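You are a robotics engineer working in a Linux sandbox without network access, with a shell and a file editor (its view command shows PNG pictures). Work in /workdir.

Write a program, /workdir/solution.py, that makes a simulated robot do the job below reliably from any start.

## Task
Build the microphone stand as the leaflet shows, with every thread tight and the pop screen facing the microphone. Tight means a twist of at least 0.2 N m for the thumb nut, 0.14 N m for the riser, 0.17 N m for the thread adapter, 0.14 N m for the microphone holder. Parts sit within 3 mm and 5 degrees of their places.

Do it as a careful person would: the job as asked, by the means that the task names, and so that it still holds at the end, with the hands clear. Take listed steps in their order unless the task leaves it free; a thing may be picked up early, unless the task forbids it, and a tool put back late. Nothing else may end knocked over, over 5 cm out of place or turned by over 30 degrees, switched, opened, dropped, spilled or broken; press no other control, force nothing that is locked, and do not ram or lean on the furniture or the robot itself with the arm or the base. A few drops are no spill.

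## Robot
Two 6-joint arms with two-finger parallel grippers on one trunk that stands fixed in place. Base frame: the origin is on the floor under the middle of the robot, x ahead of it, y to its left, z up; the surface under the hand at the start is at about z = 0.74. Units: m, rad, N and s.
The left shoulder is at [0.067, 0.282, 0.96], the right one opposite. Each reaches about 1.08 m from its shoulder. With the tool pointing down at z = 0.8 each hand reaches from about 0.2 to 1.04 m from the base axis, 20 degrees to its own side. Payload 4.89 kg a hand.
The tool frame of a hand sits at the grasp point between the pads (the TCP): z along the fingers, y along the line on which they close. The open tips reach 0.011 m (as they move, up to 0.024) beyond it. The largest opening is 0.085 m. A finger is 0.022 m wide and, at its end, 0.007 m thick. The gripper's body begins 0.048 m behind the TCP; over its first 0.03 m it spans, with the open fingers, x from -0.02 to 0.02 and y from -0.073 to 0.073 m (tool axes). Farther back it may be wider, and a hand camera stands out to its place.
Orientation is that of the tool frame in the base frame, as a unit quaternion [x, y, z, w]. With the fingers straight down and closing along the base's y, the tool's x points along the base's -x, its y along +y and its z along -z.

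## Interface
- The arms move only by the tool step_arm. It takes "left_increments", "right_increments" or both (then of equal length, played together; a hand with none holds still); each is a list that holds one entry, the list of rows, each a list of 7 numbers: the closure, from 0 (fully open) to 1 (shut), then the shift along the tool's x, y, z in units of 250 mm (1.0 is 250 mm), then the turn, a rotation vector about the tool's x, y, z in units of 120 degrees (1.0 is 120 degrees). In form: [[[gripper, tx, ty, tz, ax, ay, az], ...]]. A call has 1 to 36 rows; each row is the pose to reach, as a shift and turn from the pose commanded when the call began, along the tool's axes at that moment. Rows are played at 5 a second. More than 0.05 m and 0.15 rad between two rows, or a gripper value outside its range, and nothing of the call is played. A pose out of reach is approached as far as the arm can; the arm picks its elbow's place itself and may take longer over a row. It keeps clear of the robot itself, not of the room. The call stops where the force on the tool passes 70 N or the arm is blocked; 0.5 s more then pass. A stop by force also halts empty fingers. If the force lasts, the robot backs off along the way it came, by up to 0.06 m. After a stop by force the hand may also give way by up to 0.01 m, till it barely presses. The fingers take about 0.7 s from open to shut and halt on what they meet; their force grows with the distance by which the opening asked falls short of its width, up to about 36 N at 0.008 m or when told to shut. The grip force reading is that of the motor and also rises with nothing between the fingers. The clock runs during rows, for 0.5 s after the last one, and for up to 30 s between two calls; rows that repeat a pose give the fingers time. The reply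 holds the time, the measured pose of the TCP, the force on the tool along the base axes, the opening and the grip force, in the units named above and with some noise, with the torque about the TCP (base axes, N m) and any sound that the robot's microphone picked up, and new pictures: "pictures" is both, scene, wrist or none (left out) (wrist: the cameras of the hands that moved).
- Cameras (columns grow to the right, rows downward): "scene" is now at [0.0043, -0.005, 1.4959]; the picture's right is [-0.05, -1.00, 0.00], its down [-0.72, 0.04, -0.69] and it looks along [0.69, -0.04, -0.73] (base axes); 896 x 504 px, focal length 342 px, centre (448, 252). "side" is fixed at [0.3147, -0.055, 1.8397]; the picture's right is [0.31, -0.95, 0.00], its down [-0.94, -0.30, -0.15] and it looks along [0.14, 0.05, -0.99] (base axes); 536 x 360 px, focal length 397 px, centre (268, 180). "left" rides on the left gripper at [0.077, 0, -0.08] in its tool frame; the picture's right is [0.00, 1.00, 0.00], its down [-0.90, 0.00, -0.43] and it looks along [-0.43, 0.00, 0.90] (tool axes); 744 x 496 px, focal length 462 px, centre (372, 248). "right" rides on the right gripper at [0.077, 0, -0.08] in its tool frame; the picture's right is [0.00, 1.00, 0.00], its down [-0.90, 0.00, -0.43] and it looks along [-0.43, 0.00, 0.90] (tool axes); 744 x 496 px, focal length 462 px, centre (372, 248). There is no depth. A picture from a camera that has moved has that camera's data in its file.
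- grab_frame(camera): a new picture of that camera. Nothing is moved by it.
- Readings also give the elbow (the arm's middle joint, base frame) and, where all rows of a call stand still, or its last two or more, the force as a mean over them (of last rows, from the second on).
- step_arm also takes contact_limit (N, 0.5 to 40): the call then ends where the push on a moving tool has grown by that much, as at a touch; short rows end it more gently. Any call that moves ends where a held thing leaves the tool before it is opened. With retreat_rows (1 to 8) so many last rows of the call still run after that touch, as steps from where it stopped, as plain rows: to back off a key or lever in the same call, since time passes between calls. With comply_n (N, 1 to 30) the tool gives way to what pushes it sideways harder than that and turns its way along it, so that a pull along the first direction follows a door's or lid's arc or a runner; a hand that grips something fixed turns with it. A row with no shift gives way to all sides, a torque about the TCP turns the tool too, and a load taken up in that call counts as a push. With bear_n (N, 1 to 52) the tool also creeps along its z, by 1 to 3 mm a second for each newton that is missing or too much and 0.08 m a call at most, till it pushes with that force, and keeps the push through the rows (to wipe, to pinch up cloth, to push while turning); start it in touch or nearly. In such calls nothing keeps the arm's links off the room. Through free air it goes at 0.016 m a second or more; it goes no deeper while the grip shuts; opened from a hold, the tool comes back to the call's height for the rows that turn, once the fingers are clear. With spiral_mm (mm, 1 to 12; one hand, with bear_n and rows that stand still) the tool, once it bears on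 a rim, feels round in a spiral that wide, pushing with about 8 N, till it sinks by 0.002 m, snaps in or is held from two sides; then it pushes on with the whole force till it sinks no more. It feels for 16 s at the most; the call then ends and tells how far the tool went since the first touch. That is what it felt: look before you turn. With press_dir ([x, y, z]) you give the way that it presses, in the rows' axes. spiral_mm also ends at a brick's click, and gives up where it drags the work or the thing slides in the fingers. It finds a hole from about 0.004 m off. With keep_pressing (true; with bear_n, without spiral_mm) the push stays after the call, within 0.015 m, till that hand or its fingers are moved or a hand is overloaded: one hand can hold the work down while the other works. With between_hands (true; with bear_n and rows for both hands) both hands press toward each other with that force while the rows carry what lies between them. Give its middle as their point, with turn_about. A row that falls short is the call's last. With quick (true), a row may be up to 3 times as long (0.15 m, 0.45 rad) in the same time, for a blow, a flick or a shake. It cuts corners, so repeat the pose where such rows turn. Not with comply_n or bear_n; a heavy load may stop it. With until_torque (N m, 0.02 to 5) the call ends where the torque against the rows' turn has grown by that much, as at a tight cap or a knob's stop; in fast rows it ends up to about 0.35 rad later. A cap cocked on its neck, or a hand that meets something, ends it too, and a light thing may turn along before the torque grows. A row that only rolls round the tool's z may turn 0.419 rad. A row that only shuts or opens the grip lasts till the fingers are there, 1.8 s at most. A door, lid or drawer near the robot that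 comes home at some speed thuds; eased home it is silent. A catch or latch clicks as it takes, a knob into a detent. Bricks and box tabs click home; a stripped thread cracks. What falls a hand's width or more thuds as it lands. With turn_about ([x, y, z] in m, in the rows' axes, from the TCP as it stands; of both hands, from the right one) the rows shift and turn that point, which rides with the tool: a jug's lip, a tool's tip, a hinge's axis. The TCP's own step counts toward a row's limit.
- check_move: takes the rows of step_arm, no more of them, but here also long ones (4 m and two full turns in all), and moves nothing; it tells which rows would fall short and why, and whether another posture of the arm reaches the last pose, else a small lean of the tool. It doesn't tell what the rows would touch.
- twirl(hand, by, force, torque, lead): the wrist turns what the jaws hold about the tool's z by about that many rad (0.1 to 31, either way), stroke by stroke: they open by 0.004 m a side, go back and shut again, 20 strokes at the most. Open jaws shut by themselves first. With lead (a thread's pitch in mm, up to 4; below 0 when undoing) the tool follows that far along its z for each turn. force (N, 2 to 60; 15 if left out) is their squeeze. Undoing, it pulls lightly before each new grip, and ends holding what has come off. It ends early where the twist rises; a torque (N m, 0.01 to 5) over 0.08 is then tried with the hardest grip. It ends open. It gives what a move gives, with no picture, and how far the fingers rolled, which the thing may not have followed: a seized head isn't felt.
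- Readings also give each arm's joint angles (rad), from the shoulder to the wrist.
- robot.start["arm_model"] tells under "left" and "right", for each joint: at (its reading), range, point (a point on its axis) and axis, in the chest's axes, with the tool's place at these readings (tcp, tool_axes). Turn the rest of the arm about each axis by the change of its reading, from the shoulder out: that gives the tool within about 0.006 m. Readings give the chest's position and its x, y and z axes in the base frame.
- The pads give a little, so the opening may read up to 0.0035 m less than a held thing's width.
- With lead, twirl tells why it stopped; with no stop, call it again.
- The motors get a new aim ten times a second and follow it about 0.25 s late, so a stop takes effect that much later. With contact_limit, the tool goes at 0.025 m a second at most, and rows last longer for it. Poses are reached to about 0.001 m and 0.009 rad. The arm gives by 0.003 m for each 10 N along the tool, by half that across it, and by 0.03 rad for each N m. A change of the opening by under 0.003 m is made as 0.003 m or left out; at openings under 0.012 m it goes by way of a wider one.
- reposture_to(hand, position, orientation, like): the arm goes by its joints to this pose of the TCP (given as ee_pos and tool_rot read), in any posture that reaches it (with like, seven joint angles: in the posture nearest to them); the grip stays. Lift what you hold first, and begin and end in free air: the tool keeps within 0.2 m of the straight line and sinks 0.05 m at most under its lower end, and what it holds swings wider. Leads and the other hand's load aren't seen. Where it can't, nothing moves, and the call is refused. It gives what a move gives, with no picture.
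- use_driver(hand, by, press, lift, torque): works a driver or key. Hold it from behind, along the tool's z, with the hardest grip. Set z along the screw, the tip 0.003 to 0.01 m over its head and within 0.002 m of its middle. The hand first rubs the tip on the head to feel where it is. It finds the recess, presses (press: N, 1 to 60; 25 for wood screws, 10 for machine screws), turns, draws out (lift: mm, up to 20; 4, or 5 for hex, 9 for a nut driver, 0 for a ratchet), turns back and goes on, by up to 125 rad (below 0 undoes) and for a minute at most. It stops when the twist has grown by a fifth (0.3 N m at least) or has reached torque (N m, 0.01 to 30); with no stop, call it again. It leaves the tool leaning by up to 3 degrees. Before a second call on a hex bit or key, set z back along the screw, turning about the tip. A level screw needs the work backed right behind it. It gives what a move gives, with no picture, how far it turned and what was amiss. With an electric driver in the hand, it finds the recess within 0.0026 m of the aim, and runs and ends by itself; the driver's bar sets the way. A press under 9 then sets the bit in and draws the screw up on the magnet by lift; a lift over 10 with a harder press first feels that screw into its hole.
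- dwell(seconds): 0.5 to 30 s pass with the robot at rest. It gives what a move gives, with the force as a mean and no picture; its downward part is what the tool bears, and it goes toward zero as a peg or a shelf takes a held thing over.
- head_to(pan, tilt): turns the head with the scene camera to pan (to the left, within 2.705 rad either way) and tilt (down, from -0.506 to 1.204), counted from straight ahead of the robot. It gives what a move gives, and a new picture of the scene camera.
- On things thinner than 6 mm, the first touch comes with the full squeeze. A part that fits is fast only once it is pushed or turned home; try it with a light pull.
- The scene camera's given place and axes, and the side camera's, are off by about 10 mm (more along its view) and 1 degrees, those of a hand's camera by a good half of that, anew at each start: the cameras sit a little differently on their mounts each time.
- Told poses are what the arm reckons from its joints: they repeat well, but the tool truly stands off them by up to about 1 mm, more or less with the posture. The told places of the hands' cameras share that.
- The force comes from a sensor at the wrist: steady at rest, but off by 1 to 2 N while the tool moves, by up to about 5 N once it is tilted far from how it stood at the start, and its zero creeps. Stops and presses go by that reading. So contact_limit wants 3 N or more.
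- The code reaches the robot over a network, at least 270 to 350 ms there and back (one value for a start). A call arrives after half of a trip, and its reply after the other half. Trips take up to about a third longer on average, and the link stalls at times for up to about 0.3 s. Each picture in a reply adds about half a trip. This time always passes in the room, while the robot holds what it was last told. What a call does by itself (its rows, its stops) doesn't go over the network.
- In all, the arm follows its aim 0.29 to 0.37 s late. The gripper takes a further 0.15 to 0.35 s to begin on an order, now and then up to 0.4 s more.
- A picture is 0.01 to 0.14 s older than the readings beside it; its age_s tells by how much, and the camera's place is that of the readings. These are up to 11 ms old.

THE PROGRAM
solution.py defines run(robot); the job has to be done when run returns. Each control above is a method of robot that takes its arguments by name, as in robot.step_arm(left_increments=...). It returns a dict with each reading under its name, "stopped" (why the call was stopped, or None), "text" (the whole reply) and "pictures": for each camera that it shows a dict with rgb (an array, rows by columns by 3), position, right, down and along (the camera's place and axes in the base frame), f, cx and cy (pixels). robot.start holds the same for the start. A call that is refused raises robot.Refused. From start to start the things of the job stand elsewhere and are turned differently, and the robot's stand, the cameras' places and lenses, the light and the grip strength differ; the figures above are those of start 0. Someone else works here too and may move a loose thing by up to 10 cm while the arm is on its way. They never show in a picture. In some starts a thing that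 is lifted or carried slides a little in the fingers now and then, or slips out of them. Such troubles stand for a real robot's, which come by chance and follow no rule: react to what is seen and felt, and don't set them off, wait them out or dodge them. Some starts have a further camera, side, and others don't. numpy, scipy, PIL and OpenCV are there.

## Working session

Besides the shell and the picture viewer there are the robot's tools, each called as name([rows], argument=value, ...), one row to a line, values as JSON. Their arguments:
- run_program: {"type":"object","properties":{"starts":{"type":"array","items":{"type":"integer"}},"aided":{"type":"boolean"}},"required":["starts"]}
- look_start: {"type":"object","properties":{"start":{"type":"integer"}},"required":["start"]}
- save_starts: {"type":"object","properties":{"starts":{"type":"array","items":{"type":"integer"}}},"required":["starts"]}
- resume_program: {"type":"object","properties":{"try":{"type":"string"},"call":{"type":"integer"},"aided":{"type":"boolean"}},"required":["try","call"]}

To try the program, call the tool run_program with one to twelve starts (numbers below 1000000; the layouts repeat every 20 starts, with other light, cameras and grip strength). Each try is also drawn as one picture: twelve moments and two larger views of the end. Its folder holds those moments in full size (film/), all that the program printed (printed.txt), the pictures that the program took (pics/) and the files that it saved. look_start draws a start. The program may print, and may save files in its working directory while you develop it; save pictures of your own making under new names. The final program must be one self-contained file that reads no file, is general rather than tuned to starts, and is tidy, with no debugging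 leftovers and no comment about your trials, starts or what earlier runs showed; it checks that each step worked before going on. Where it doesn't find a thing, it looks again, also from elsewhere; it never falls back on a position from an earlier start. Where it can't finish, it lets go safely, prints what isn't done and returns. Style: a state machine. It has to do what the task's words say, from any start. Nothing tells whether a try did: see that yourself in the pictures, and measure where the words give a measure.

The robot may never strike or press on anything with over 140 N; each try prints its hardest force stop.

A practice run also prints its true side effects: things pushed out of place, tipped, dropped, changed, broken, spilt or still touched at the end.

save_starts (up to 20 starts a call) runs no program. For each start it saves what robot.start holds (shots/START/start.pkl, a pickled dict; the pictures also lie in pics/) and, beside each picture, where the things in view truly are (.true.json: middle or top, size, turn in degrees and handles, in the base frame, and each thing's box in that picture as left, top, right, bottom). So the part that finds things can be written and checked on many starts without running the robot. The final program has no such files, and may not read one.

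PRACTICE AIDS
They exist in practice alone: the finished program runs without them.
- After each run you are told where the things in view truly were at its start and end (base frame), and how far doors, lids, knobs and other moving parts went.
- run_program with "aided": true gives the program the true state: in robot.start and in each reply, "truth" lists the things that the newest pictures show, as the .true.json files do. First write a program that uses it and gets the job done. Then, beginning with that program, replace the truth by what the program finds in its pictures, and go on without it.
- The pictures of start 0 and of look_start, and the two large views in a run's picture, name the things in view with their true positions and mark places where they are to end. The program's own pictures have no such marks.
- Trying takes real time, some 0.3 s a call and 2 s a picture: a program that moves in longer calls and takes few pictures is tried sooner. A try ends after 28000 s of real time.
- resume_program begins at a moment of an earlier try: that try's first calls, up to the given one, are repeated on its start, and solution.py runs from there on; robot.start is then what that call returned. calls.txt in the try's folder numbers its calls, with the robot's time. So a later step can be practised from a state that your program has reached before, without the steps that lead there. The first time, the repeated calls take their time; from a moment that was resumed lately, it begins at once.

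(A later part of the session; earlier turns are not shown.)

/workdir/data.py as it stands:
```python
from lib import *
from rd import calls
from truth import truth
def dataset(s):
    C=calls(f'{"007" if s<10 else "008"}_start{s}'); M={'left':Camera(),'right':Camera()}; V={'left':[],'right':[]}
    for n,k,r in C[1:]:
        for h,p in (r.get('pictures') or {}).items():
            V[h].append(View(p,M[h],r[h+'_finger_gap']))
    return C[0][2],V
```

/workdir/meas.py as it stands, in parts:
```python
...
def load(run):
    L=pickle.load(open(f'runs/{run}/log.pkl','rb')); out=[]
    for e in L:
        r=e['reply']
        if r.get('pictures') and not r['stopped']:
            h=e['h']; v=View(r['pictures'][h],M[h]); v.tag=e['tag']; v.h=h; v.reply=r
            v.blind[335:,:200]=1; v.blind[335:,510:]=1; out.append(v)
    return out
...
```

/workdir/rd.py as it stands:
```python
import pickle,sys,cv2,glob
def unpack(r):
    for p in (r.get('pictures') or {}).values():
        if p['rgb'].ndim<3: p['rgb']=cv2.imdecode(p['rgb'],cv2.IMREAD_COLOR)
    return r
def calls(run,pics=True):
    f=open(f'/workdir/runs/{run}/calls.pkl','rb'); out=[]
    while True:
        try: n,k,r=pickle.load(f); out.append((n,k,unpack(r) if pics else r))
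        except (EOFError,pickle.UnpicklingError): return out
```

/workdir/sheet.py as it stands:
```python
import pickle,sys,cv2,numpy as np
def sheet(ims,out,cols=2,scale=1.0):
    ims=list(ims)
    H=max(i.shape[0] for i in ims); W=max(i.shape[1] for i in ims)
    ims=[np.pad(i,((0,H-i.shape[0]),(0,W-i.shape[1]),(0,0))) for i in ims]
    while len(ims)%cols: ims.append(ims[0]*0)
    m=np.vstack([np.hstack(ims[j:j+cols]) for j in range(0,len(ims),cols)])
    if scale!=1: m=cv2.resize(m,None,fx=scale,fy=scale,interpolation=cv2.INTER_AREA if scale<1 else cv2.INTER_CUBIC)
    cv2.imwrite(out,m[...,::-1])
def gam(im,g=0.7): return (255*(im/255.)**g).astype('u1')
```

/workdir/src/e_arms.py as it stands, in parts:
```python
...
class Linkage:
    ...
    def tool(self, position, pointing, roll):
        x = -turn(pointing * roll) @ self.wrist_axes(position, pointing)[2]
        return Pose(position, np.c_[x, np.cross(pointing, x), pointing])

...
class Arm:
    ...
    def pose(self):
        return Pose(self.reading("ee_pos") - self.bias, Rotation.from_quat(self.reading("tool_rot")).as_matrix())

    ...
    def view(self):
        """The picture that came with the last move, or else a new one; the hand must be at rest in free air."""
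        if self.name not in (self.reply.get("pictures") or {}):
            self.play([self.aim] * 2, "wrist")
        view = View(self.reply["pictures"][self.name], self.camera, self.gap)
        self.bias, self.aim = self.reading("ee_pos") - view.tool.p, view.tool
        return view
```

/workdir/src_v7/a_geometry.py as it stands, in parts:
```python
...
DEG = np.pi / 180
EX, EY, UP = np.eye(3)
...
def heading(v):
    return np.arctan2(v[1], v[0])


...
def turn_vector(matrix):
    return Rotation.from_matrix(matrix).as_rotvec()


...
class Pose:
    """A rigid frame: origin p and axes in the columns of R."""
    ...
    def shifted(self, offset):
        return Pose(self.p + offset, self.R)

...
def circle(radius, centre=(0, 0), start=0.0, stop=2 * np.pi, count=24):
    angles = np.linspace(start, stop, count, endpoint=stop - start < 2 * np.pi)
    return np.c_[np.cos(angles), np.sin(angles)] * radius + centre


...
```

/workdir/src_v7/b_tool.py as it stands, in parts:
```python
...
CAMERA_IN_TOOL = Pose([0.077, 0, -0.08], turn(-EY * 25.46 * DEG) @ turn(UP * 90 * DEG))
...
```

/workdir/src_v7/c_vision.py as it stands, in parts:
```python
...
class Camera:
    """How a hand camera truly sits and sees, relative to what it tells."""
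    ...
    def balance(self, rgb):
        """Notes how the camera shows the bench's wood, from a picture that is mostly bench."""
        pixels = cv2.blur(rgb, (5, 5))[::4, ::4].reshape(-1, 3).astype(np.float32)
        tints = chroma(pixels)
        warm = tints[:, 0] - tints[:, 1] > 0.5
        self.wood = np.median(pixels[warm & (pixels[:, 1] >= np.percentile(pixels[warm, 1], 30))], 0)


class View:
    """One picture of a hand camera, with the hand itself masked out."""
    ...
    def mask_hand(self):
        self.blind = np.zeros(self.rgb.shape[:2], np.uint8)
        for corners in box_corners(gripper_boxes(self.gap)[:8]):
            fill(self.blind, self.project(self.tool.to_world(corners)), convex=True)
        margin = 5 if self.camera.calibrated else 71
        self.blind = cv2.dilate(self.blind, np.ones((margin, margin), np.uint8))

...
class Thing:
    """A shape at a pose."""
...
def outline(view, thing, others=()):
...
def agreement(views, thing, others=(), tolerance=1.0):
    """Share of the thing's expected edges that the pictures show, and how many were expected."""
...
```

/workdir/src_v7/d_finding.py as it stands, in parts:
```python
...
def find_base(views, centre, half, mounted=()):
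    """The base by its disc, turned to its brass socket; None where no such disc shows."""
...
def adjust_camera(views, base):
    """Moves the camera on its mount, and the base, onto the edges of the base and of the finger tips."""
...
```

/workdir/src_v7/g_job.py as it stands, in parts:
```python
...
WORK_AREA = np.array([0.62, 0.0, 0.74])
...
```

run_program(starts=[112,113,114,115,116,117,118,119,120,121,122,123])

```text
start 112: the program ran to its end; ended at 1952 s after 326 calls; force stops 0; side effects: none; picture: runs/027_start112/film.png
truly, at the start (base frame, m): stand base middle [0.562, -0.033, 0.771], turned 115.0 degrees; three-armed plate middle [0.644, 0.162, 0.763], turned 112.0 degrees; rubber bush middle [0.472, 0.199, 0.755], turned -119.0 degrees; rubber bush middle [0.595, 0.384, 0.746], turned 1.0 degrees; load washer middle [0.46, 0.255, 0.758], turned -90.0 degrees; rubber bush middle [0.637, 0.383, 0.746], turned -115.0 degrees; rubber bush middle [0.49, 0.324, 0.755], turned 75.0 degrees; load washer middle [0.515, 0.255, 0.758], turned -90.0 degrees; rubber bush middle [0.453, 0.291, 0.755], turned -174.0 degrees; rubber bush middle [0.508, 0.149, 0.755], turned 88.0 degrees; load washer middle [0.57, 0.255, 0.758], turned -90.0 degrees; blue collar middle [0.478, -0.28, 0.758], turned -90.0 degrees; grey microphone middle [0.538, -0.336, 0.798], turned 146.0 degrees; blue windscreen middle [0.614, -0.381, 0.771], turned 149.0 degrees; pop screen middle [0.658, -0.251, 0.865], turned -90.0 degrees; thumb nut middle [0.468, 0.388, 0.747], turned 69.0 degrees
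truly, at the end (base frame, m): stand base middle [0.562, -0.033, 0.771], turned 115.0 degrees; three-armed plate middle [0.549, -0.04, 0.786], turned 116.0 degrees; rubber bush middle [0.513, -0.057, 0.766], turned -122.0 degrees; rubber bush middle [0.513, -0.056, 0.784], turned -51.0 degrees; load washer middle [0.566, 0.02, 0.792], turned -152.0 degrees; rubber bush middle [0.606, -0.064, 0.784], turned -76.0 degrees; rubber bush middle [0.566, 0.02, 0.766], turned -29.0 degrees; load washer middle [0.606, -0.064, 0.792], turned -3.0 degrees; rubber bush middle [0.566, 0.021, 0.784], turned 162.0 degrees; rubber bush middle [0.606, -0.064, 0.766], turned -85.0 degrees; load washer middle [0.513, -0.056, 0.792], turned -67.0 degrees; blue collar middle [0.562, -0.033, 0.833], turned -70.0 degrees; grey microphone middle [0.562, -0.033, 0.917], turned 177.0 degrees; blue windscreen middle [0.562, -0.033, 0.959], turned -170.0 degrees; pop screen middle [0.616, -0.007, 0.876], turned -65.0 degrees; thumb nut middle [0.513, -0.056, 0.801], turned 126.0 degrees
the stand is built

start 113: the program ran to its end; ended at 2036 s after 342 calls; force stops 0; side effects: none; picture: runs/027_start113/film.png
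truly, at the start (base frame, m): stand base middle [0.711, 0.016, 0.771], turned 98.0 degrees; three-armed plate middle [0.749, 0.28, 0.77], turned -90.0 degrees; rubber bush middle [0.711, 0.37, 0.755], turned 177.0 degrees; rubber bush middle [0.654, 0.432, 0.746], turned 73.0 degrees; load washer middle [0.56, 0.305, 0.758], turned -90.0 degrees; rubber bush middle [0.561, 0.185, 0.755], turned -18.0 degrees; rubber bush middle [0.696, 0.439, 0.746], turned 178.0 degrees; load washer middle [0.615, 0.305, 0.758], turned -90.0 degrees; rubber bush middle [0.723, 0.18, 0.755], turned 166.0 degrees; rubber bush middle [0.67, 0.24, 0.755], turned -90.0 degrees; load washer middle [0.67, 0.305, 0.758], turned -90.0 degrees; blue collar middle [0.574, -0.245, 0.758], turned -91.0 degrees; grey microphone middle [0.64, -0.294, 0.798], turned 161.0 degrees; blue windscreen middle [0.73, -0.323, 0.771], turned 64.0 degrees; pop screen middle [0.754, -0.219, 0.865], turned -91.0 degrees; thumb nut middle [0.61, 0.422, 0.749], turned 25.0 degrees
truly, at the end (base frame, m): stand base middle [0.71, 0.016, 0.771], turned 98.0 degrees; three-armed plate middle [0.719, 0.006, 0.786], turned -142.0 degrees; rubber bush middle [0.744, -0.026, 0.766], turned -96.0 degrees; rubber bush middle [0.744, -0.026, 0.784], turned 140.0 degrees; load washer middle [0.657, 0.008, 0.792], turned -114.0 degrees; rubber bush middle [0.731, 0.066, 0.766], turned -114.0 degrees; rubber bush middle [0.656, 0.008, 0.784], turned 143.0 degrees; load washer middle [0.743, -0.027, 0.792], turned -68.0 degrees; rubber bush middle [0.73, 0.066, 0.784], turned 54.0 degrees; rubber bush middle [0.656, 0.008, 0.766], turned -97.0 degrees; load washer middle [0.73, 0.066, 0.792], turned 127.0 degrees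; blue collar middle [0.71, 0.016, 0.832], turned -75.0 degrees; grey microphone middle [0.71, 0.016, 0.917], turned -176.0 degrees; blue windscreen middle [0.71, 0.016, 0.959], turned 87.0 degrees; pop screen middle [0.77, 0.025, 0.876], turned -82.0 degrees; thumb nut middle [0.744, -0.026, 0.801], turned 72.0 degrees
the stand is built

start 114: the program ran to its end; ended at 1056 s after 211 calls; force stops 0; side effects: none; picture: runs/027_start114/film.png
truly, at the start (base frame, m): stand base middle [0.522, -0.035, 0.771], turned -83.0 degrees; three-armed plate middle [0.621, 0.223, 0.771], turned -14.0 degrees; rubber bush middle [0.417, 0.387, 0.746], turned -36.0 degrees; rubber bush middle [0.425, 0.131, 0.755], turned 136.0 degrees; load washer middle [0.41, 0.255, 0.758], turned -90.0 degrees; rubber bush middle [0.465, 0.135, 0.755], turned -90.0 degrees; rubber bush middle [0.465, 0.19, 0.755], turned -90.0 degrees; load washer middle [0.465, 0.255, 0.758], turned -90.0 degrees; rubber bush middle [0.417, 0.336, 0.755], turned 91.0 degrees; rubber bush middle [0.52, 0.19, 0.755], turned -90.0 degrees; load washer middle [0.52, 0.255, 0.758], turned -90.0 degrees; blue collar middle [0.42, -0.28, 0.758], turned -90.0 degrees; grey microphone middle [0.499, -0.316, 0.798], turned 164.0 degrees; blue windscreen middle [0.579, -0.365, 0.771], turned -120.0 degrees; pop screen middle [0.6, -0.25, 0.865], turned -90.0 degrees; thumb nut middle [0.417, 0.297, 0.756], turned -176.0 degrees
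truly, at the end (base frame, m): stand base middle [0.522, -0.035, 0.771], turned -83.0 degrees; three-armed plate middle [0.621, 0.223, 0.771], turned -14.0 degrees; rubber bush middle [0.417, 0.387, 0.746], turned -36.0 degrees; rubber bush middle [0.425, 0.131, 0.755], turned 136.0 degrees; load washer middle [0.41, 0.255, 0.758], turned -90.0 degrees; rubber bush middle [0.465, 0.135, 0.755], turned -90.0 degrees; rubber bush middle [0.465, 0.19, 0.755], turned -90.0 degrees; load washer middle [0.465, 0.255, 0.758], turned -90.0 degrees; rubber bush middle [0.417, 0.336, 0.755], turned 91.0 degrees; rubber bush middle [0.52, 0.19, 0.755], turned -90.0 degrees; load washer middle [0.52, 0.255, 0.758], turned -90.0 degrees; blue collar middle [0.42, -0.28, 0.758], turned -90.0 degrees; grey microphone middle [0.499, -0.316, 0.798], turned 164.0 degrees; blue windscreen middle [0.579, -0.365, 0.771], turned -120.0 degrees; pop screen middle [0.6, -0.25, 0.865], turned -90.0 degrees; thumb nut middle [0.417, 0.297, 0.756], turned -176.0 degrees
set_up: the right camera can't be calibrated on the base
set_up: the right camera can't be calibrated on the base
set_up: the right camera can't be calibrated on the base
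set_up: the right camera can't be calibrated on the base
set_up: the right camera can't be calibrated on the base
set_up: the right camera can't be calibrated on the base
set_up: the right camera can't be calibrated on the base
set_up: the right camera can't be calibrated on the base
set_up: the right camera can't be calibrated on the base
set_up: the right camera can't be calibrated on the base
set_up: the right camera can't be calibrated on the base
set_up: the right camera can't be calibrated on the base
set_up: the right camera can't be calibrated on the base
set_up: the right camera can't be calibrated on the base
not mounted: bush, bush, bush, plate, bush, bush, bush, washer, washer, washer, nut, nut, nut, riser, collar, adapter, holder, microphone, windscreen, pop screen

start 115: the program ran to its end; ended at 2027 s after 340 calls; force stops 0; side effects: none; picture: runs/027_start115/film.png
truly, at the start (base frame, m): stand base middle [0.574, 0.055, 0.771], turned 129.0 degrees; three-armed plate middle [0.68, 0.37, 0.763], turned 19.0 degrees; rubber bush middle [0.543, 0.24, 0.755], turned -99.0 degrees; rubber bush middle [0.57, 0.392, 0.755], turned 155.0 degrees; load washer middle [0.462, 0.35, 0.758], turned -91.0 degrees; rubber bush middle [0.534, 0.478, 0.746], turned -9.0 degrees; rubber bush middle [0.502, 0.298, 0.755], turned -70.0 degrees; load washer middle [0.517, 0.35, 0.758], turned -91.0 degrees; rubber bush middle [0.597, 0.482, 0.746], turned -26.0 degrees; rubber bush middle [0.455, 0.259, 0.755], turned -19.0 degrees; load washer middle [0.572, 0.349, 0.758], turned -91.0 degrees; blue collar middle [0.47, -0.18, 0.758], turned -90.0 degrees; grey microphone middle [0.662, -0.225, 0.798], turned -172.0 degrees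; blue windscreen middle [0.541, -0.303, 0.768], turned 77.0 degrees; pop screen middle [0.65, -0.15, 0.865], turned -90.0 degrees; thumb nut middle [0.463, 0.415, 0.756], turned -91.0 degrees
truly, at the end (base frame, m): stand base middle [0.574, 0.056, 0.771], turned 129.0 degrees; three-armed plate middle [0.572, 0.069, 0.786], turned 9.0 degrees; rubber bush middle [0.566, 0.108, 0.766], turned -165.0 degrees; rubber bush middle [0.624, 0.036, 0.766], turned -88.0 degrees; load washer middle [0.532, 0.022, 0.792], turned -50.0 degrees; rubber bush middle [0.532, 0.022, 0.784], turned -44.0 degrees; rubber bush middle [0.566, 0.109, 0.784], turned -69.0 degrees; load washer middle [0.624, 0.035, 0.792], turned 121.0 degrees; rubber bush middle [0.532, 0.022, 0.766], turned -34.0 degrees; rubber bush middle [0.625, 0.036, 0.784], turned 56.0 degrees; load washer middle [0.566, 0.108, 0.792], turned -143.0 degrees; blue collar middle [0.574, 0.056, 0.832], turned -69.0 degrees; grey microphone middle [0.574, 0.056, 0.917], turned -148.0 degrees; blue windscreen middle [0.574, 0.055, 0.959], turned -167.0 degrees; pop screen middle [0.621, 0.093, 0.876], turned -51.0 degrees; thumb nut middle [0.532, 0.022, 0.801], turned -98.0 degrees
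pick: the bush isn't where it was seen
the stand is built

start 116: the program ran to its end; ended at 2083 s after 382 calls; force stops 0; side effects: none; picture: runs/027_start116/film.png
truly, at the start (base frame, m): stand base middle [0.549, 0.097, 0.771], turned 3.0 degrees; three-armed plate middle [0.695, 0.328, 0.77], turned -89.0 degrees; rubber bush middle [0.507, 0.23, 0.755], turned -89.0 degrees; rubber bush middle [0.507, 0.285, 0.755], turned -89.0 degrees; load washer middle [0.506, 0.35, 0.758], turned -89.0 degrees; rubber bush middle [0.605, 0.313, 0.755], turned -12.0 degrees; rubber bush middle [0.562, 0.39, 0.755], turned -49.0 degrees; load washer middle [0.561, 0.351, 0.758], turned -89.0 degrees; rubber bush middle [0.617, 0.232, 0.755], turned -89.0 degrees; rubber bush middle [0.552, 0.3, 0.755], turned 56.0 degrees; load washer middle [0.616, 0.352, 0.758], turned -89.0 degrees; blue collar middle [0.527, -0.172, 0.758], turned -89.0 degrees; grey microphone middle [0.642, -0.181, 0.798], turned -48.0 degrees; blue windscreen middle [0.671, -0.29, 0.769], turned -88.0 degrees; pop screen middle [0.706, -0.141, 0.865], turned -89.0 degrees; thumb nut middle [0.516, 0.469, 0.747], turned -118.0 degrees
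truly, at the end (base frame, m): stand base middle [0.549, 0.097, 0.771], turned 3.0 degrees; three-armed plate middle [0.561, 0.091, 0.786], turned -117.0 degrees; rubber bush middle [0.546, 0.151, 0.766], turned -161.0 degrees; rubber bush middle [0.597, 0.072, 0.766], turned 48.0 degrees; load washer middle [0.546, 0.15, 0.792], turned 170.0 degrees; rubber bush middle [0.546, 0.151, 0.784], turned -41.0 degrees; rubber bush middle [0.504, 0.067, 0.784], turned -76.0 degrees; load washer middle [0.504, 0.068, 0.792], turned -23.0 degrees; rubber bush middle [0.504, 0.068, 0.766], turned -55.0 degrees; rubber bush middle [0.597, 0.072, 0.784], turned -63.0 degrees; load washer middle [0.597, 0.072, 0.792], turned 33.0 degrees; blue collar middle [0.549, 0.096, 0.832], turned -77.0 degrees; grey microphone middle [0.549, 0.097, 0.917], turned -16.0 degrees; blue windscreen middle [0.549, 0.096, 0.959], turned 49.0 degrees; pop screen middle [0.552, 0.037, 0.876], turned 3.0 degrees; thumb nut middle [0.504, 0.067, 0.801], turned 168.0 degrees
pick: the fingers didn't close on the bush
pick: the fingers didn't close on the bush
mount: the washer has slipped out of the fingers
mount: the washer has slipped out of the fingers
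the stand is built

start 117: the program ran to its end; ended at 1852 s after 311 calls; force stops 0; side effects: none; picture: runs/027_start117/film.png
truly, at the start (base frame, m): stand base middle [0.434, -0.02, 0.771], turned 18.0 degrees; three-armed plate middle [0.617, 0.128, 0.763], turned -10.0 degrees; rubber bush middle [0.416, 0.156, 0.755], turned -10.0 degrees; rubber bush middle [0.577, 0.283, 0.755], turned 136.0 degrees; load washer middle [0.41, 0.255, 0.758], turned -90.0 degrees; rubber bush middle [0.441, 0.39, 0.746], turned -159.0 degrees; rubber bush middle [0.465, 0.19, 0.755], turned -90.0 degrees; load washer middle [0.465, 0.255, 0.758], turned -90.0 degrees; rubber bush middle [0.427, 0.196, 0.755], turned -117.0 degrees; rubber bush middle [0.505, 0.176, 0.755], turned -34.0 degrees; load washer middle [0.52, 0.255, 0.758], turned -90.0 degrees; blue collar middle [0.426, -0.292, 0.758], turned -84.0 degrees; grey microphone middle [0.519, -0.355, 0.798], turned -160.0 degrees; blue windscreen middle [0.452, -0.393, 0.771], turned -64.0 degrees; pop screen middle [0.601, -0.242, 0.865], turned -84.0 degrees; thumb nut middle [0.499, 0.131, 0.756], turned -166.0 degrees
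truly, at the end (base frame, m): stand base middle [0.434, -0.02, 0.771], turned 17.0 degrees; three-armed plate middle [0.43, -0.007, 0.786], turned 18.0 degrees; rubber bush middle [0.486, -0.031, 0.784], turned -112.0 degrees; rubber bush middle [0.417, 0.032, 0.784], turned 48.0 degrees; load washer middle [0.418, 0.031, 0.792], turned -147.0 degrees; rubber bush middle [0.397, -0.06, 0.784], turned -172.0 degrees; rubber bush middle [0.487, -0.031, 0.766], turned 93.0 degrees; load washer middle [0.486, -0.031, 0.792], turned 105.0 degrees; rubber bush middle [0.417, 0.032, 0.766], turned 144.0 degrees; rubber bush middle [0.397, -0.06, 0.766], turned -31.0 degrees; load washer middle [0.397, -0.06, 0.792], turned -85.0 degrees; blue collar middle [0.434, -0.02, 0.833], turned -53.0 degrees; grey microphone middle [0.434, -0.019, 0.917], turned -112.0 degrees; blue windscreen middle [0.434, -0.02, 0.959], turned -16.0 degrees; pop screen middle [0.452, -0.077, 0.876], turned 18.0 degrees; thumb nut middle [0.417, 0.032, 0.801], turned 166.0 degrees
the stand is built

start 118: the program ran to its end; ended at 1924 s after 337 calls; force stops 0; side effects: none; picture: runs/027_start118/film.png
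truly, at the start (base frame, m): stand base middle [0.535, -0.031, 0.771], turned -23.0 degrees; three-armed plate middle [0.647, 0.233, 0.77], turned -86.0 degrees; rubber bush middle [0.502, 0.351, 0.755], turned -87.0 degrees; rubber bush middle [0.462, 0.178, 0.755], turned -86.0 degrees; load washer middle [0.457, 0.243, 0.758], turned -86.0 degrees; rubber bush middle [0.483, 0.143, 0.755], turned 171.0 degrees; rubber bush middle [0.533, 0.172, 0.755], turned 42.0 degrees; load washer middle [0.512, 0.247, 0.758], turned -86.0 degrees; rubber bush middle [0.613, 0.137, 0.755], turned -25.0 degrees; rubber bush middle [0.5, 0.285, 0.755], turned -172.0 degrees; load washer middle [0.567, 0.251, 0.758], turned -86.0 degrees; blue collar middle [0.47, -0.28, 0.758], turned -90.0 degrees; grey microphone middle [0.563, -0.323, 0.798], turned -6.0 degrees; blue windscreen middle [0.65, -0.38, 0.771], turned -108.0 degrees; pop screen middle [0.65, -0.25, 0.865], turned -90.0 degrees; thumb nut middle [0.459, 0.347, 0.756], turned 108.0 degrees
truly, at the end (base frame, m): stand base middle [0.535, -0.031, 0.771], turned -23.0 degrees; three-armed plate middle [0.543, -0.042, 0.786], turned -143.0 degrees; rubber bush middle [0.568, -0.074, 0.766], turned 22.0 degrees; rubber bush middle [0.557, 0.018, 0.766], turned 178.0 degrees; load washer middle [0.482, -0.038, 0.792], turned -12.0 degrees; rubber bush middle [0.557, 0.019, 0.784], turned 29.0 degrees; rubber bush middle [0.481, -0.038, 0.766], turned 67.0 degrees; load washer middle [0.556, 0.019, 0.792], turned -105.0 degrees; rubber bush middle [0.568, -0.074, 0.784], turned 101.0 degrees; rubber bush middle [0.482, -0.038, 0.784], turned -92.0 degrees; load washer middle [0.568, -0.074, 0.792], turned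 -179.0 degrees; blue collar middle [0.535, -0.031, 0.832], turned -69.0 degrees; grey microphone middle [0.535, -0.031, 0.917], turned 31.0 degrees; blue windscreen middle [0.535, -0.031, 0.959], turned -71.0 degrees; pop screen middle [0.512, -0.086, 0.876], turned -23.0 degrees; thumb nut middle [0.568, -0.074, 0.801], turned -174.0 degrees
pick: the riser isn't where it was seen
the stand is built

start 119: the program ran to its end; ended at 1961 s after 341 calls; force stops 0; side effects: none; picture: runs/027_start119/film.png
truly, at the start (base frame, m): stand base middle [0.491, -0.031, 0.771], turned -129.0 degrees; three-armed plate middle [0.649, 0.23, 0.77], turned -90.0 degrees; rubber bush middle [0.46, 0.135, 0.755], turned -90.0 degrees; rubber bush middle [0.452, 0.202, 0.755], turned 29.0 degrees; load washer middle [0.46, 0.255, 0.758], turned -90.0 degrees; rubber bush middle [0.627, 0.143, 0.755], turned 124.0 degrees; rubber bush middle [0.618, 0.324, 0.755], turned 131.0 degrees; load washer middle [0.515, 0.255, 0.758], turned -90.0 degrees; rubber bush middle [0.557, 0.182, 0.755], turned 39.0 degrees; rubber bush middle [0.587, 0.388, 0.746], turned -163.0 degrees; load washer middle [0.57, 0.255, 0.758], turned -90.0 degrees; blue collar middle [0.464, -0.307, 0.758], turned -81.0 degrees; grey microphone middle [0.627, -0.377, 0.798], turned 7.0 degrees; blue windscreen middle [0.549, -0.365, 0.771], turned -81.0 degrees; pop screen middle [0.637, -0.25, 0.865], turned -81.0 degrees; thumb nut middle [0.512, 0.164, 0.756], turned 153.0 degrees
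truly, at the end (base frame, m): stand base middle [0.49, -0.03, 0.771], turned -129.0 degrees; three-armed plate middle [0.501, -0.039, 0.786], turned -129.0 degrees; rubber bush middle [0.44, -0.05, 0.766], turned -55.0 degrees; rubber bush middle [0.533, -0.064, 0.784], turned -118.0 degrees; load washer middle [0.44, -0.05, 0.792], turned -103.0 degrees; rubber bush middle [0.533, -0.064, 0.766], turned -80.0 degrees; rubber bush middle [0.499, 0.023, 0.766], turned 16.0 degrees; load washer middle [0.533, -0.064, 0.792], turned 4.0 degrees; rubber bush middle [0.44, -0.05, 0.784], turned 29.0 degrees; rubber bush middle [0.499, 0.023, 0.784], turned 55.0 degrees; load washer middle [0.499, 0.023, 0.792], turned 168.0 degrees; blue collar middle [0.491, -0.03, 0.833], turned -51.0 degrees; grey microphone middle [0.491, -0.031, 0.917], turned 42.0 degrees; blue windscreen middle [0.491, -0.031, 0.959], turned -45.0 degrees; pop screen middle [0.444, 0.007, 0.876], turned 51.0 degrees; thumb nut middle [0.499, 0.023, 0.801], turned 175.0 degrees
the stand is built

start 120: the program ran to its end; ended at 1938 s after 329 calls; force stops 0; side effects: none; picture: runs/027_start120/film.png
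truly, at the start (base frame, m): stand base middle [0.563, -0.035, 0.771], turned -10.0 degrees; three-armed plate middle [0.712, 0.166, 0.763], turned 179.0 degrees; rubber bush middle [0.581, 0.205, 0.755], turned -2.0 degrees; rubber bush middle [0.592, 0.316, 0.755], turned 163.0 degrees; load washer middle [0.51, 0.255, 0.758], turned -90.0 degrees; rubber bush middle [0.603, 0.136, 0.755], turned 28.0 degrees; rubber bush middle [0.561, 0.164, 0.755], turned -166.0 degrees; load washer middle [0.565, 0.255, 0.758], turned -90.0 degrees; rubber bush middle [0.666, 0.244, 0.755], turned 80.0 degrees; rubber bush middle [0.527, 0.371, 0.75], turned -173.0 degrees; load washer middle [0.62, 0.255, 0.758], turned -90.0 degrees; blue collar middle [0.518, -0.279, 0.758], turned -90.0 degrees; grey microphone middle [0.502, -0.38, 0.798], turned 1.0 degrees; blue windscreen middle [0.721, -0.333, 0.771], turned -173.0 degrees; pop screen middle [0.698, -0.25, 0.865], turned -90.0 degrees; thumb nut middle [0.675, 0.316, 0.756], turned -91.0 degrees
truly, at the end (base frame, m): stand base middle [0.563, -0.035, 0.771], turned -9.0 degrees; three-armed plate middle [0.55, -0.04, 0.786], turned 110.0 degrees; rubber bush middle [0.512, -0.054, 0.766], turned -12.0 degrees; rubber bush middle [0.572, 0.018, 0.766], turned 64.0 degrees; load washer middle [0.604, -0.07, 0.792], turned 37.0 degrees; rubber bush middle [0.605, -0.069, 0.766], turned 167.0 degrees; rubber bush middle [0.572, 0.018, 0.784], turned 152.0 degrees; load washer middle [0.572, 0.018, 0.792], turned -175.0 degrees; rubber bush middle [0.605, -0.07, 0.784], turned -111.0 degrees; rubber bush middle [0.512, -0.054, 0.784], turned -20.0 degrees; load washer middle [0.513, -0.054, 0.792], turned -56.0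 degrees; blue collar middle [0.563, -0.036, 0.832], turned -76.0 degrees; grey microphone middle [0.563, -0.035, 0.917], turned 36.0 degrees; blue windscreen middle [0.563, -0.036, 0.959], turned -137.0 degrees; pop screen middle [0.553, -0.094, 0.876], turned -9.0 degrees; thumb nut middle [0.604, -0.07, 0.801], turned 17.0 degrees
the stand is built

start 121: the program ran to its end; ended at 2238 s after 384 calls; force stops 0; side effects: none; picture: runs/027_start121/film.png
truly, at the start (base frame, m): stand base middle [0.708, -0.035, 0.771], turned -162.0 degrees; three-armed plate middle [0.807, 0.261, 0.766], turned 177.0 degrees; rubber bush middle [0.558, 0.133, 0.755], turned -90.0 degrees; rubber bush middle [0.671, 0.203, 0.755], turned 88.0 degrees; load washer middle [0.558, 0.253, 0.758], turned -90.0 degrees; rubber bush middle [0.63, 0.195, 0.755], turned 51.0 degrees; rubber bush middle [0.702, 0.317, 0.755], turned -122.0 degrees; load washer middle [0.613, 0.254, 0.758], turned -90.0 degrees; rubber bush middle [0.691, 0.388, 0.746], turned -73.0 degrees; rubber bush middle [0.72, 0.134, 0.755], turned -136.0 degrees; load washer middle [0.668, 0.254, 0.758], turned -90.0 degrees; blue collar middle [0.57, -0.28, 0.758], turned -90.0 degrees; grey microphone middle [0.645, -0.28, 0.798], turned -90.0 degrees; blue windscreen middle [0.601, -0.373, 0.771], turned -130.0 degrees; pop screen middle [0.75, -0.25, 0.865], turned -90.0 degrees; thumb nut middle [0.559, 0.174, 0.757], turned -162.0 degrees
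truly, at the end (base frame, m): stand base middle [0.708, -0.035, 0.771], turned -162.0 degrees; three-armed plate middle [0.712, -0.047, 0.786], turned -163.0 degrees; rubber bush middle [0.655, -0.024, 0.784], turned -57.0 degrees; rubber bush middle [0.725, -0.086, 0.784], turned 99.0 degrees; load washer middle [0.655, -0.023, 0.792], turned -102.0 degrees; rubber bush middle [0.725, -0.087, 0.766], turned 138.0 degrees; rubber bush middle [0.744, 0.005, 0.766], turned 106.0 degrees; load washer middle [0.725, -0.087, 0.792], turned 3.0 degrees; rubber bush middle [0.745, 0.005, 0.784], turned 94.0 degrees; rubber bush middle [0.655, -0.023, 0.766], turned -149.0 degrees; load washer middle [0.744, 0.005, 0.792], turned 140.0 degrees; blue collar middle [0.708, -0.035, 0.833], turned -78.0 degrees; grey microphone middle [0.708, -0.034, 0.917], turned -73.0 degrees; blue windscreen middle [0.708, -0.035, 0.959], turned -98.0 degrees; pop screen middle [0.69, 0.022, 0.876], turned -161.0 degrees; thumb nut middle [0.724, -0.086, 0.801], turned -154.0 degrees
mount: the riser didn't go onto its place
pick: the fingers didn't close on the collar
the stand is built

start 122: the program ran to its end; ended at 2128 s after 363 calls; force stops 0; side effects: none; picture: runs/027_start122/film.png
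truly, at the start (base frame, m): stand base middle [0.635, -0.029, 0.771], turned 97.0 degrees; three-armed plate middle [0.714, 0.206, 0.768], turned -79.0 degrees; rubber bush middle [0.51, 0.135, 0.755], turned -90.0 degrees; rubber bush middle [0.506, 0.368, 0.751], turned 99.0 degrees; load washer middle [0.51, 0.255, 0.758], turned -90.0 degrees; rubber bush middle [0.55, 0.158, 0.755], turned -34.0 degrees; rubber bush middle [0.609, 0.297, 0.755], turned 153.0 degrees; load washer middle [0.565, 0.255, 0.758], turned -90.0 degrees; rubber bush middle [0.62, 0.135, 0.755], turned -90.0 degrees; rubber bush middle [0.554, 0.329, 0.755], turned -56.0 degrees; load washer middle [0.62, 0.255, 0.758], turned -90.0 degrees; blue collar middle [0.527, -0.293, 0.758], turned -88.0 degrees; grey microphone middle [0.602, -0.291, 0.798], turned -88.0 degrees; blue windscreen middle [0.577, -0.375, 0.771], turned -55.0 degrees; pop screen middle [0.706, -0.257, 0.865], turned -88.0 degrees; thumb nut middle [0.58, 0.39, 0.747], turned -36.0 degrees
truly, at the end (base frame, m): stand base middle [0.635, -0.029, 0.771], turned 97.0 degrees; three-armed plate middle [0.643, -0.039, 0.786], turned -143.0 degrees; rubber bush middle [0.581, -0.035, 0.766], turned -69.0 degrees; rubber bush middle [0.667, -0.071, 0.784], turned -109.0 degrees; load washer middle [0.667, -0.071, 0.792], turned 35.0 degrees; rubber bush middle [0.667, -0.072, 0.766], turned 109.0 degrees; rubber bush middle [0.656, 0.021, 0.784], turned -20.0 degrees; load washer middle [0.581, -0.035, 0.792], turned -70.0 degrees; rubber bush middle [0.656, 0.021, 0.766], turned 173.0 degrees; rubber bush middle [0.581, -0.035, 0.784], turned -20.0 degrees; load washer middle [0.656, 0.021, 0.792], turned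 172.0 degrees; blue collar middle [0.635, -0.028, 0.832], turned -72.0 degrees; grey microphone middle [0.635, -0.029, 0.917], turned -66.0 degrees; blue windscreen middle [0.634, -0.028, 0.959], turned -18.0 degrees; pop screen middle [0.694, -0.021, 0.876], turned -84.0 degrees; thumb nut middle [0.656, 0.021, 0.801], turned -149.0 degrees
the stand is built

start 123: the program ran to its end; ended at 2097 s after 367 calls; force stops 0; side effects: none; picture: runs/027_start123/film.png
truly, at the start (base frame, m): stand base middle [0.59, 0.056, 0.771], turned 83.0 degrees; three-armed plate middle [0.636, 0.241, 0.763], turned 66.0 degrees; rubber bush middle [0.46, 0.235, 0.755], turned -90.0 degrees; rubber bush middle [0.46, 0.29, 0.755], turned -90.0 degrees; load washer middle [0.46, 0.355, 0.758], turned -90.0 degrees; rubber bush middle [0.515, 0.235, 0.755], turned -90.0 degrees; rubber bush middle [0.521, 0.309, 0.755], turned 18.0 degrees; load washer middle [0.515, 0.355, 0.758], turned -90.0 degrees; rubber bush middle [0.643, 0.453, 0.755], turned -93.0 degrees; rubber bush middle [0.454, 0.487, 0.746], turned -91.0 degrees; load washer middle [0.57, 0.355, 0.758], turned -90.0 degrees; blue collar middle [0.47, -0.18, 0.758], turned -90.0 degrees; grey microphone middle [0.479, -0.271, 0.798], turned -98.0 degrees; blue windscreen middle [0.569, -0.28, 0.771], turned 88.0 degrees; pop screen middle [0.65, -0.15, 0.865], turned -90.0 degrees; thumb nut middle [0.526, 0.407, 0.756], turned -54.0 degrees
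truly, at the end (base frame, m): stand base middle [0.59, 0.057, 0.771], turned 83.0 degrees; three-armed plate middle [0.576, 0.058, 0.786], turned 83.0 degrees; rubber bush middle [0.622, 0.1, 0.766], turned 158.0 degrees; rubber bush middle [0.536, 0.063, 0.766], turned -97.0 degrees; load washer middle [0.61, 0.007, 0.792], turned -5.0 degrees; rubber bush middle [0.61, 0.007, 0.766], turned 20.0 degrees; rubber bush middle [0.622, 0.1, 0.784], turned -167.0 degrees; load washer middle [0.536, 0.063, 0.792], turned -112.0 degrees; rubber bush middle [0.611, 0.007, 0.784], turned 19.0 degrees; rubber bush middle [0.536, 0.063, 0.784], turned -157.0 degrees; load washer middle [0.622, 0.1, 0.792], turned 141.0 degrees; blue collar middle [0.59, 0.057, 0.833], turned -75.0 degrees; grey microphone middle [0.59, 0.056, 0.917], turned -75.0 degrees; blue windscreen middle [0.59, 0.056, 0.959], turned 126.0 degrees; pop screen middle [0.649, 0.049, 0.876], turned -97.0 degrees; thumb nut middle [0.536, 0.063, 0.801], turned -48.0 degrees
pick: the nut isn't where it was seen
the stand is built
```

```bash
cd /workdir && ls runs/027_start114 && ls runs/027_start114/pics | head -40 && head -30 runs/027_start114/calls.txt | cut -c1-200; cat lib.py | head -80
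```

```text
calls.txt
film
film.png
pics
printed.txt
solution.py
000_left.json
000_left.png
000_right.json
000_right.png
000_scene.json
000_scene.png
000_side.json
000_side.png
001_left.json
001_left.png
002_left.json
002_left.png
005_right.json
005_right.png
007_right.json
007_right.png
010_left.json
010_left.png
011_left.json
011_left.png
013_left.json
013_left.png
015_left.json
015_left.png
019_right.json
019_right.png
020_right.json
020_right.png
022_right.json
022_right.png
024_right.json
024_right.png
026_left.json
026_left.png
028_left.json
028_left.png
031_right.json
031_right.png
033_right.json
033_right.png
1 3.5 s step_arm
2 6.6 s step_arm
3 10.1 s step_arm
4 13.7 s step_arm
5 16.8 s step_arm
6 20.3 s step_arm
7 24.7 s step_arm
8 30.1 s step_arm
9 35.5 s step_arm
10 40.8 s step_arm
11 50.4 s step_arm
12 54.2 s step_arm
13 59.5 s step_arm
14 64.8 s step_arm
15 70.1 s step_arm
16 75.8 s step_arm
17 78.8 s step_arm
18 82.5 s step_arm
19 89.3 s step_arm
20 92.4 s step_arm
21 96.1 s step_arm
22 100.4 s step_arm
23 105.8 s step_arm
24 111.2 s step_arm
25 116.5 s step_arm
26 126.4 s step_arm
27 130.2 s step_arm
28 135.5 s step_arm
29 140.9 s step_arm
30 146.2 s step_arm
import glob,pickle,sys,json,time
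from sheet import sheet,gam
exec(compile(''.join(open(f).read() for f in sorted(glob.glob('/workdir/src/*.py'))),'build.py','exec'))
open('/workdir/build.py','w').write(''.join(open(f).read() for f in sorted(glob.glob('/workdir/src/*.py'))))
np.set_printoptions(precision=2,suppress=True,linewidth=170)
def overlay(view,things,around=None,half=80,zoom=4,others=None,col=(0,255,0)):
    c=view.project(things[0].middle if around is None else around)
    M=np.array([[zoom,0,(half-c[0])*zoom],[0,zoom,(half-c[1])*zoom]],float)
    im=cv2.warpAffine(gam(view.rgb),M,(int(2*half*zoom),int(2*half*zoom)),flags=cv2.INTER_CUBIC)
    for t in things:
        l=outline(view,t,things if others is None else others)
        for p in (l.pixels-c+half)*zoom: cv2.circle(im,(int(round(p[0])),int(round(p[1]))),1,col,-1)
    return np.ascontiguousarray(im[::-1,::-1])
import rd
_C={}
def calls(run):
    if run not in _C: _C[run]=rd.calls(run,pics=False)
    return _C[run]
def mkT(d): return Thing(d['kind'],Pose(*d['pose']),d['match'],d['standing'])
def moments(run,what=None):
    f=open(f'/workdir/runs/{run}/moments.pkl','rb')
    while True:
        try: x=pickle.load(f)
        except EOFError: return
        for e in x if isinstance(x,list) else [x]:
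            if what is None or e['what']==what: yield e
def scene_of(e):
    s=e['scene']; sc=Scene(Bench(*s['bench']),mkT(s['base']),{k:mkT(t) for k,t in s['fixtures'].items()},[mkT(t) for t in s['loose']],s['done'])
    if 'column' in s: sc.column=Pose(*s['column']); sc.failed=[Pose(*p) for p in s['failed']]
    return sc
def arms_of(run):
    import os
    f=f'/workdir/runs/{run}/calls.pkl'
    class R: start=pickle.load(open(f,'rb'))[2] if os.path.exists(f) else pickle.load(open(f"/workdir/shots/{int(run.split('start')[1])%20}/start.pkl",'rb'))
    arms=[Arm(R,n) for n in ('left','right')]
    for a,o in zip(arms,arms[::-1]): a.keep_out=o.linkage.hull(o.park)
    return arms
def moment(run,what,n): return [e for e in moments(run,what) if e['n']==n][0]
def views_of(run,e):
    out=[]
    for v in e['views']:
        c=Camera(); c.offset=Pose(*v['offset']); c.zoom=v['zoom']; c.wood=v['wood']; c.calibrated=True; c.mount=Pose(*v['mount']) if v.get('mount') else CAMERA_IN_TOOL
        out.append(View(rd.unpack(calls(run)[v['n']][2])['pictures'][v['hand']],c,v['gap']))
    return out
```

View /workdir/runs/027_start114/film.png

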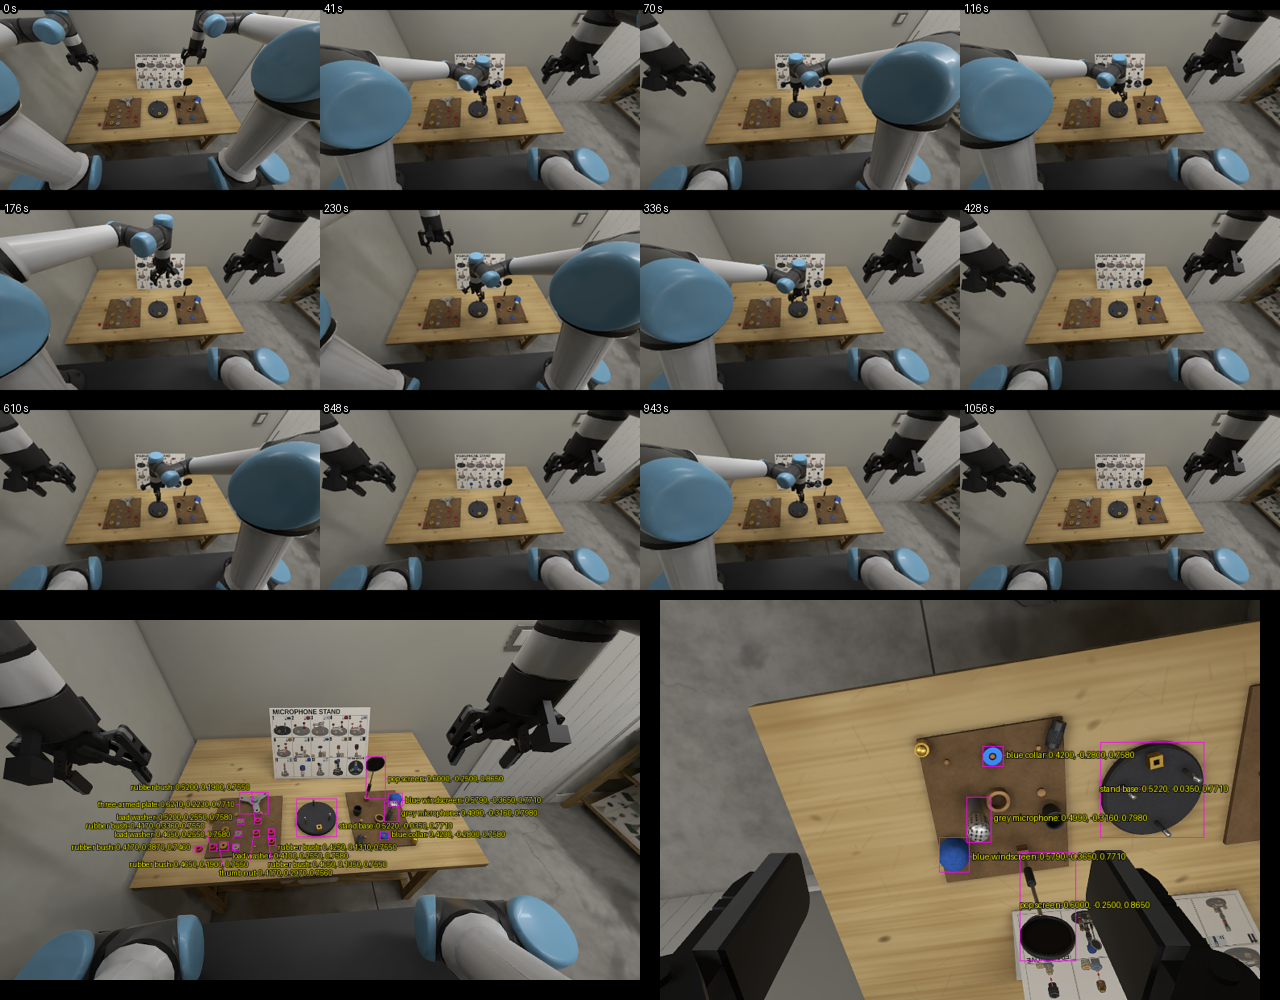

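```bash
cd /workdir && cat runs/027_start114/pics/019_right.json; echo; ls runs/027_start114/pics | wc -l; cat sheet.py; cat t_cal.py | head -40; cat > t43.py <<'E'
from lib import *
from PIL import Image
def pic(run,name):
    d=json.load(open(f'runs/{run}/pics/{name}.json'))
    return d
print(pic('027_start114','019_right'))
E
OMP_NUM_THREADS=1 python3 t43.py
```

```text
{"position": [0.4155, -0.0341, 1.1405], "right": [0.0001, 1.0, 0.004], "down": [0.9032, -0.0018, 0.4292], "along": [0.4292, 0.0035, -0.9032], "f": 462.1, "cx": 372.0, "cy": 248.0, "age_s": 0.049}
344
import pickle,sys,cv2,numpy as np
def sheet(ims,out,cols=2,scale=1.0):
    ims=list(ims)
    H=max(i.shape[0] for i in ims); W=max(i.shape[1] for i in ims)
    ims=[np.pad(i,((0,H-i.shape[0]),(0,W-i.shape[1]),(0,0))) for i in ims]
    while len(ims)%cols: ims.append(ims[0]*0)
    m=np.vstack([np.hstack(ims[j:j+cols]) for j in range(0,len(ims),cols)])
    if scale!=1: m=cv2.resize(m,None,fx=scale,fy=scale,interpolation=cv2.INTER_AREA if scale<1 else cv2.INTER_CUBIC)
    cv2.imwrite(out,m[...,::-1])
def gam(im,g=0.7): return (255*(im/255.)**g).astype('u1')
from data import *
import lib
def setup(s,verbose=True):
    st,V=dataset(s); t0=time.time()
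    for h in V: V[h][0].camera.balance(V[h][0].rgb)
    over=[V['left'][0],V['right'][0]]; c=np.array([.62,0,.74])
    base=find_base(over,c,(.3,.3))
    if base is None: print('no base in overview'); base=find_base([V['left'][1]],c,(.3,.3))
    b0=base.pose.p.copy(); T=truth(s); tb=[t for t in T if 'base' in t['name']][0]
    out=[]
    for h in V:
        lib.DEBUG=True; base=calibrate(V[h][1:5],b0); ok=base is not None; cam=V[h][0].camera
        for v in V[h]: v.mask_hand()
        pv=V[h][3]; bl=pv.blind.copy(); pv.blind[:]=0; pa=agreement([pv],Thing('pads',pv.tool))[0]; pv.blind=bl
        out.append(f"{h[0]} {ok} d{(base.pose.p-[*tb['centre'][:2],.74])*1e3} {wrap(heading(base.pose.R[:,0])/DEG-tb['yaw'],360):.1f} ag {agreement(V[h][1:5],base)[0]:.2f} pads {pa:.2f} m{cam.offset.p*1e3} {cam.zoom:.3f}")
    t1=time.time(); bp=base.pose.p
    high=[v for h in V for v in V[h][:2]]
    trays=[find_tray(over,k,bp+[0,.26*sg,0],(.2,.15)) for k,sg in(('washer tray',1),('collar tray',-1))]
    leaf=find_leaflet(high,bp+[.25,0,0],(.2,.25)); b_=find_bench(over,bp); lim=np.array([b_.low,b_.high])
    if verbose: print(s,(b0-bp)[:2]*1e3,' | '.join(out),'\n   ',[(np.round((t.pose.p-bp)[:2],3).tolist(),round(heading(t.pose.R[:,0])/DEG,1)) if t else None for t in trays+[leaf]],lim.ravel(),f'{t1-t0:.1f} {time.time()-t1:.1f}')
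    return V,base,trays,leaf,lim
if __name__=='__main__':
    np.set_printoptions(precision=2,legacy='1.25')
    for s in map(int,sys.argv[1:]):
        V,base,trays,leaf,lim=setup(s)
        pickle.dump(([(V[h][0].camera.offset.p,V[h][0].camera.offset.R,V[h][0].camera.zoom,V[h][0].camera.wood) for h in V],[(t.kind,t.pose.p,t.pose.R) for t in [base,*trays,leaf] if t],lim),open(f'cal/{s}.pkl','wb'))
{'position': [0.4155, -0.0341, 1.1405], 'right': [0.0001, 1.0, 0.004], 'down': [0.9032, -0.0018, 0.4292], 'along': [0.4292, 0.0035, -0.9032], 'f': 462.1, 'cx': 372.0, 'cy': 248.0, 'age_s': 0.049}
```

```bash
cd /workdir && cat > t43.py <<'E'
from lib import *
import os
def pic(run,name):
    d=json.load(open(f'runs/{run}/pics/{name}.json'))
    d['rgb']=cv2.imread(f'runs/{run}/pics/{name}.png')[...,::-1].copy()
    return d
def names(run,hand): return sorted((os.path.basename(f)[:-4] for f in glob.glob(f'runs/{run}/pics/*_{hand}.png')),key=lambda n:int(n.split('_')[0]))[1:]
def cal_views(run,hand,attempt=0):
    n=names(run,hand)[6*attempt:6*attempt+6]; first=names(run,hand)[6*attempt]
    c=Camera(); V=[View(pic(run,k),c,0.0852) for k in n]; c.balance(V[0].rgb)
    return V
if __name__=='__main__':
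    run='027_start114'
    L,R=cal_views(run,'left'),cal_views(run,'right')
    b=find_base(L[:2]+R[:2],WORK_AREA,(.26,.26)); near=np.r_[b.pose.p[:2],.74]; print(near*1e3)
    ims=[]
    for V in (L,R):
        views=V[2:]; camera=views[0].camera; print('wood',camera.wood)
        for depth in (0,0.012,-0.012):
            camera.offset,camera.zoom=Pose(UP*depth),1.0
            views[0].mask_hand()
            seen=[find_base([v],near,(.06,.06)) for v in views]
            print(depth,[None if s is None else (s.pose.p[:2]*1e3,round(heading(s.pose.R[:,0])/DEG)) for s in seen])
            if None in seen: continue
            rows = np.concatenate([np.c_[np.eye(2), -view.tool.R[:2, :2]] for view in views])
            solved = np.linalg.lstsq(rows, np.concatenate([each.pose.p[:2] for each in seen]), rcond=None)[0]
            camera.offset = camera.offset.shifted(CAMERA_IN_TOOL.R.T @ [*solved[2:], 0])
            base = find_base(views, np.array([*solved[:2], near[2]]), (0.02, 0.02))
            m=adjust_camera(views,base)
            print('   ',m,agreement(views[1:],base),agreement(views[:1],Thing('pads',views[0].tool)),base.pose.p*1e3,heading(base.pose.R[:,0])/DEG,camera.offset.p*1e3,turn_vector(camera.offset.R)/DEG,camera.zoom)
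        if V is R:
            for v in views:
                im=gam(v.rgb).copy()
                for t in ([base] if base else [])+[Thing('pads',v.tool)]:
                    v.blind[:]=0
                    for p in outline(v,t).pixels: cv2.circle(im,(int(round(p[0])),int(round(p[1]))),1,(0,255,0),-1)
                ims.append(im)
    sheet(ims,'v.png')
E
OMP_NUM_THREADS=1 python3 t43.py
```

```text
[504. -48. 740.]
wood [154. 127.  87.]
0 [(array([524., -36.]), -86), (array([520., -40.]), -86), (array([524., -32.]), -80), (array([524., -36.]), -86)]
    0.9055731847878379 (np.float64(0.875571393959568), np.float64(1273.6504691731252)) (np.float64(0.9355749756161077), np.float64(60.266483578516244)) [522.23 -35.01 740.22] -82.82558476014063 [-1.68 -1.38 -4.23] [-0.07  0.7   0.03] 0.9997477661253186
0.012 [(array([524., -40.]), -84), (array([520., -36.]), -82), (array([524., -36.]), -82), (array([520., -32.]), -82)]
    0.905709029943174 (np.float64(0.8758540556254673), np.float64(1273.6577003855937)) (np.float64(0.9355640042608809), np.float64(60.267608215015)) [522.23 -35.01 740.22] -82.82566374291915 [-1.68 -1.38 -4.23] [-0.07  0.7   0.03] 0.9997163422902211
-0.012 [(array([520., -40.]), -90), (array([520., -36.]), -82), (array([524., -36.]), -84), (array([524., -32.]), -84)]
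    0.9056635499996801 (np.float64(0.8757623903668161), np.float64(1273.65402584747)) (np.float64(0.9355647096325442), np.float64(60.26696439517)) [522.23 -35.01 740.22] -82.82616080955512 [-1.68 -1.38 -4.23] [-0.07  0.7   0.03] 0.9997304104527098
wood [150. 129.  86.]
0 [(array([508., -40.]), -82), (array([528., -52.]), -86), (array([508., -36.]), -80), (array([516., -20.]), -80)]
    0.5881595645457305 (np.float64(0.8469201162873293), np.float64(1241.787060422782)) (np.float64(0.3293990128041317), np.float64(59.09076704853978)) [521.72 -35.75 738.03] -83.07345234410387 [ 3.75 11.17  5.8 ] [-0.35  0.16  0.6 ] 0.9983028902827912
0.012 [(array([508., -44.]), -88), (array([528., -48.]), -82), (array([508., -40.]), -84), (array([520., -20.]), -80)]
    0.5886273835762741 (np.float64(0.8466637001689534), np.float64(1241.7894311348962)) (np.float64(0.3305910669835947), np.float64(59.09269007152372)) [521.73 -35.75 738.03] -83.0416168852339 [ 3.72 11.17  5.81] [-0.35  0.17  0.57] 0.9982562395657313
-0.012 [(array([504., -44.]), -86), (array([528., -52.]), -86), (array([508., -40.]), -84), (array([520., -20.]), -84)]
    0.587590439531745 (np.float64(0.8470646429254697), np.float64(1241.775211543331)) (np.float64(0.32811623613802016), np.float64(59.090482985697)) [521.72 -35.75 738.03] -83.08717291089806 [ 3.77 11.18  5.81] [-0.35  0.15  0.62] 0.9983155035065334
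```

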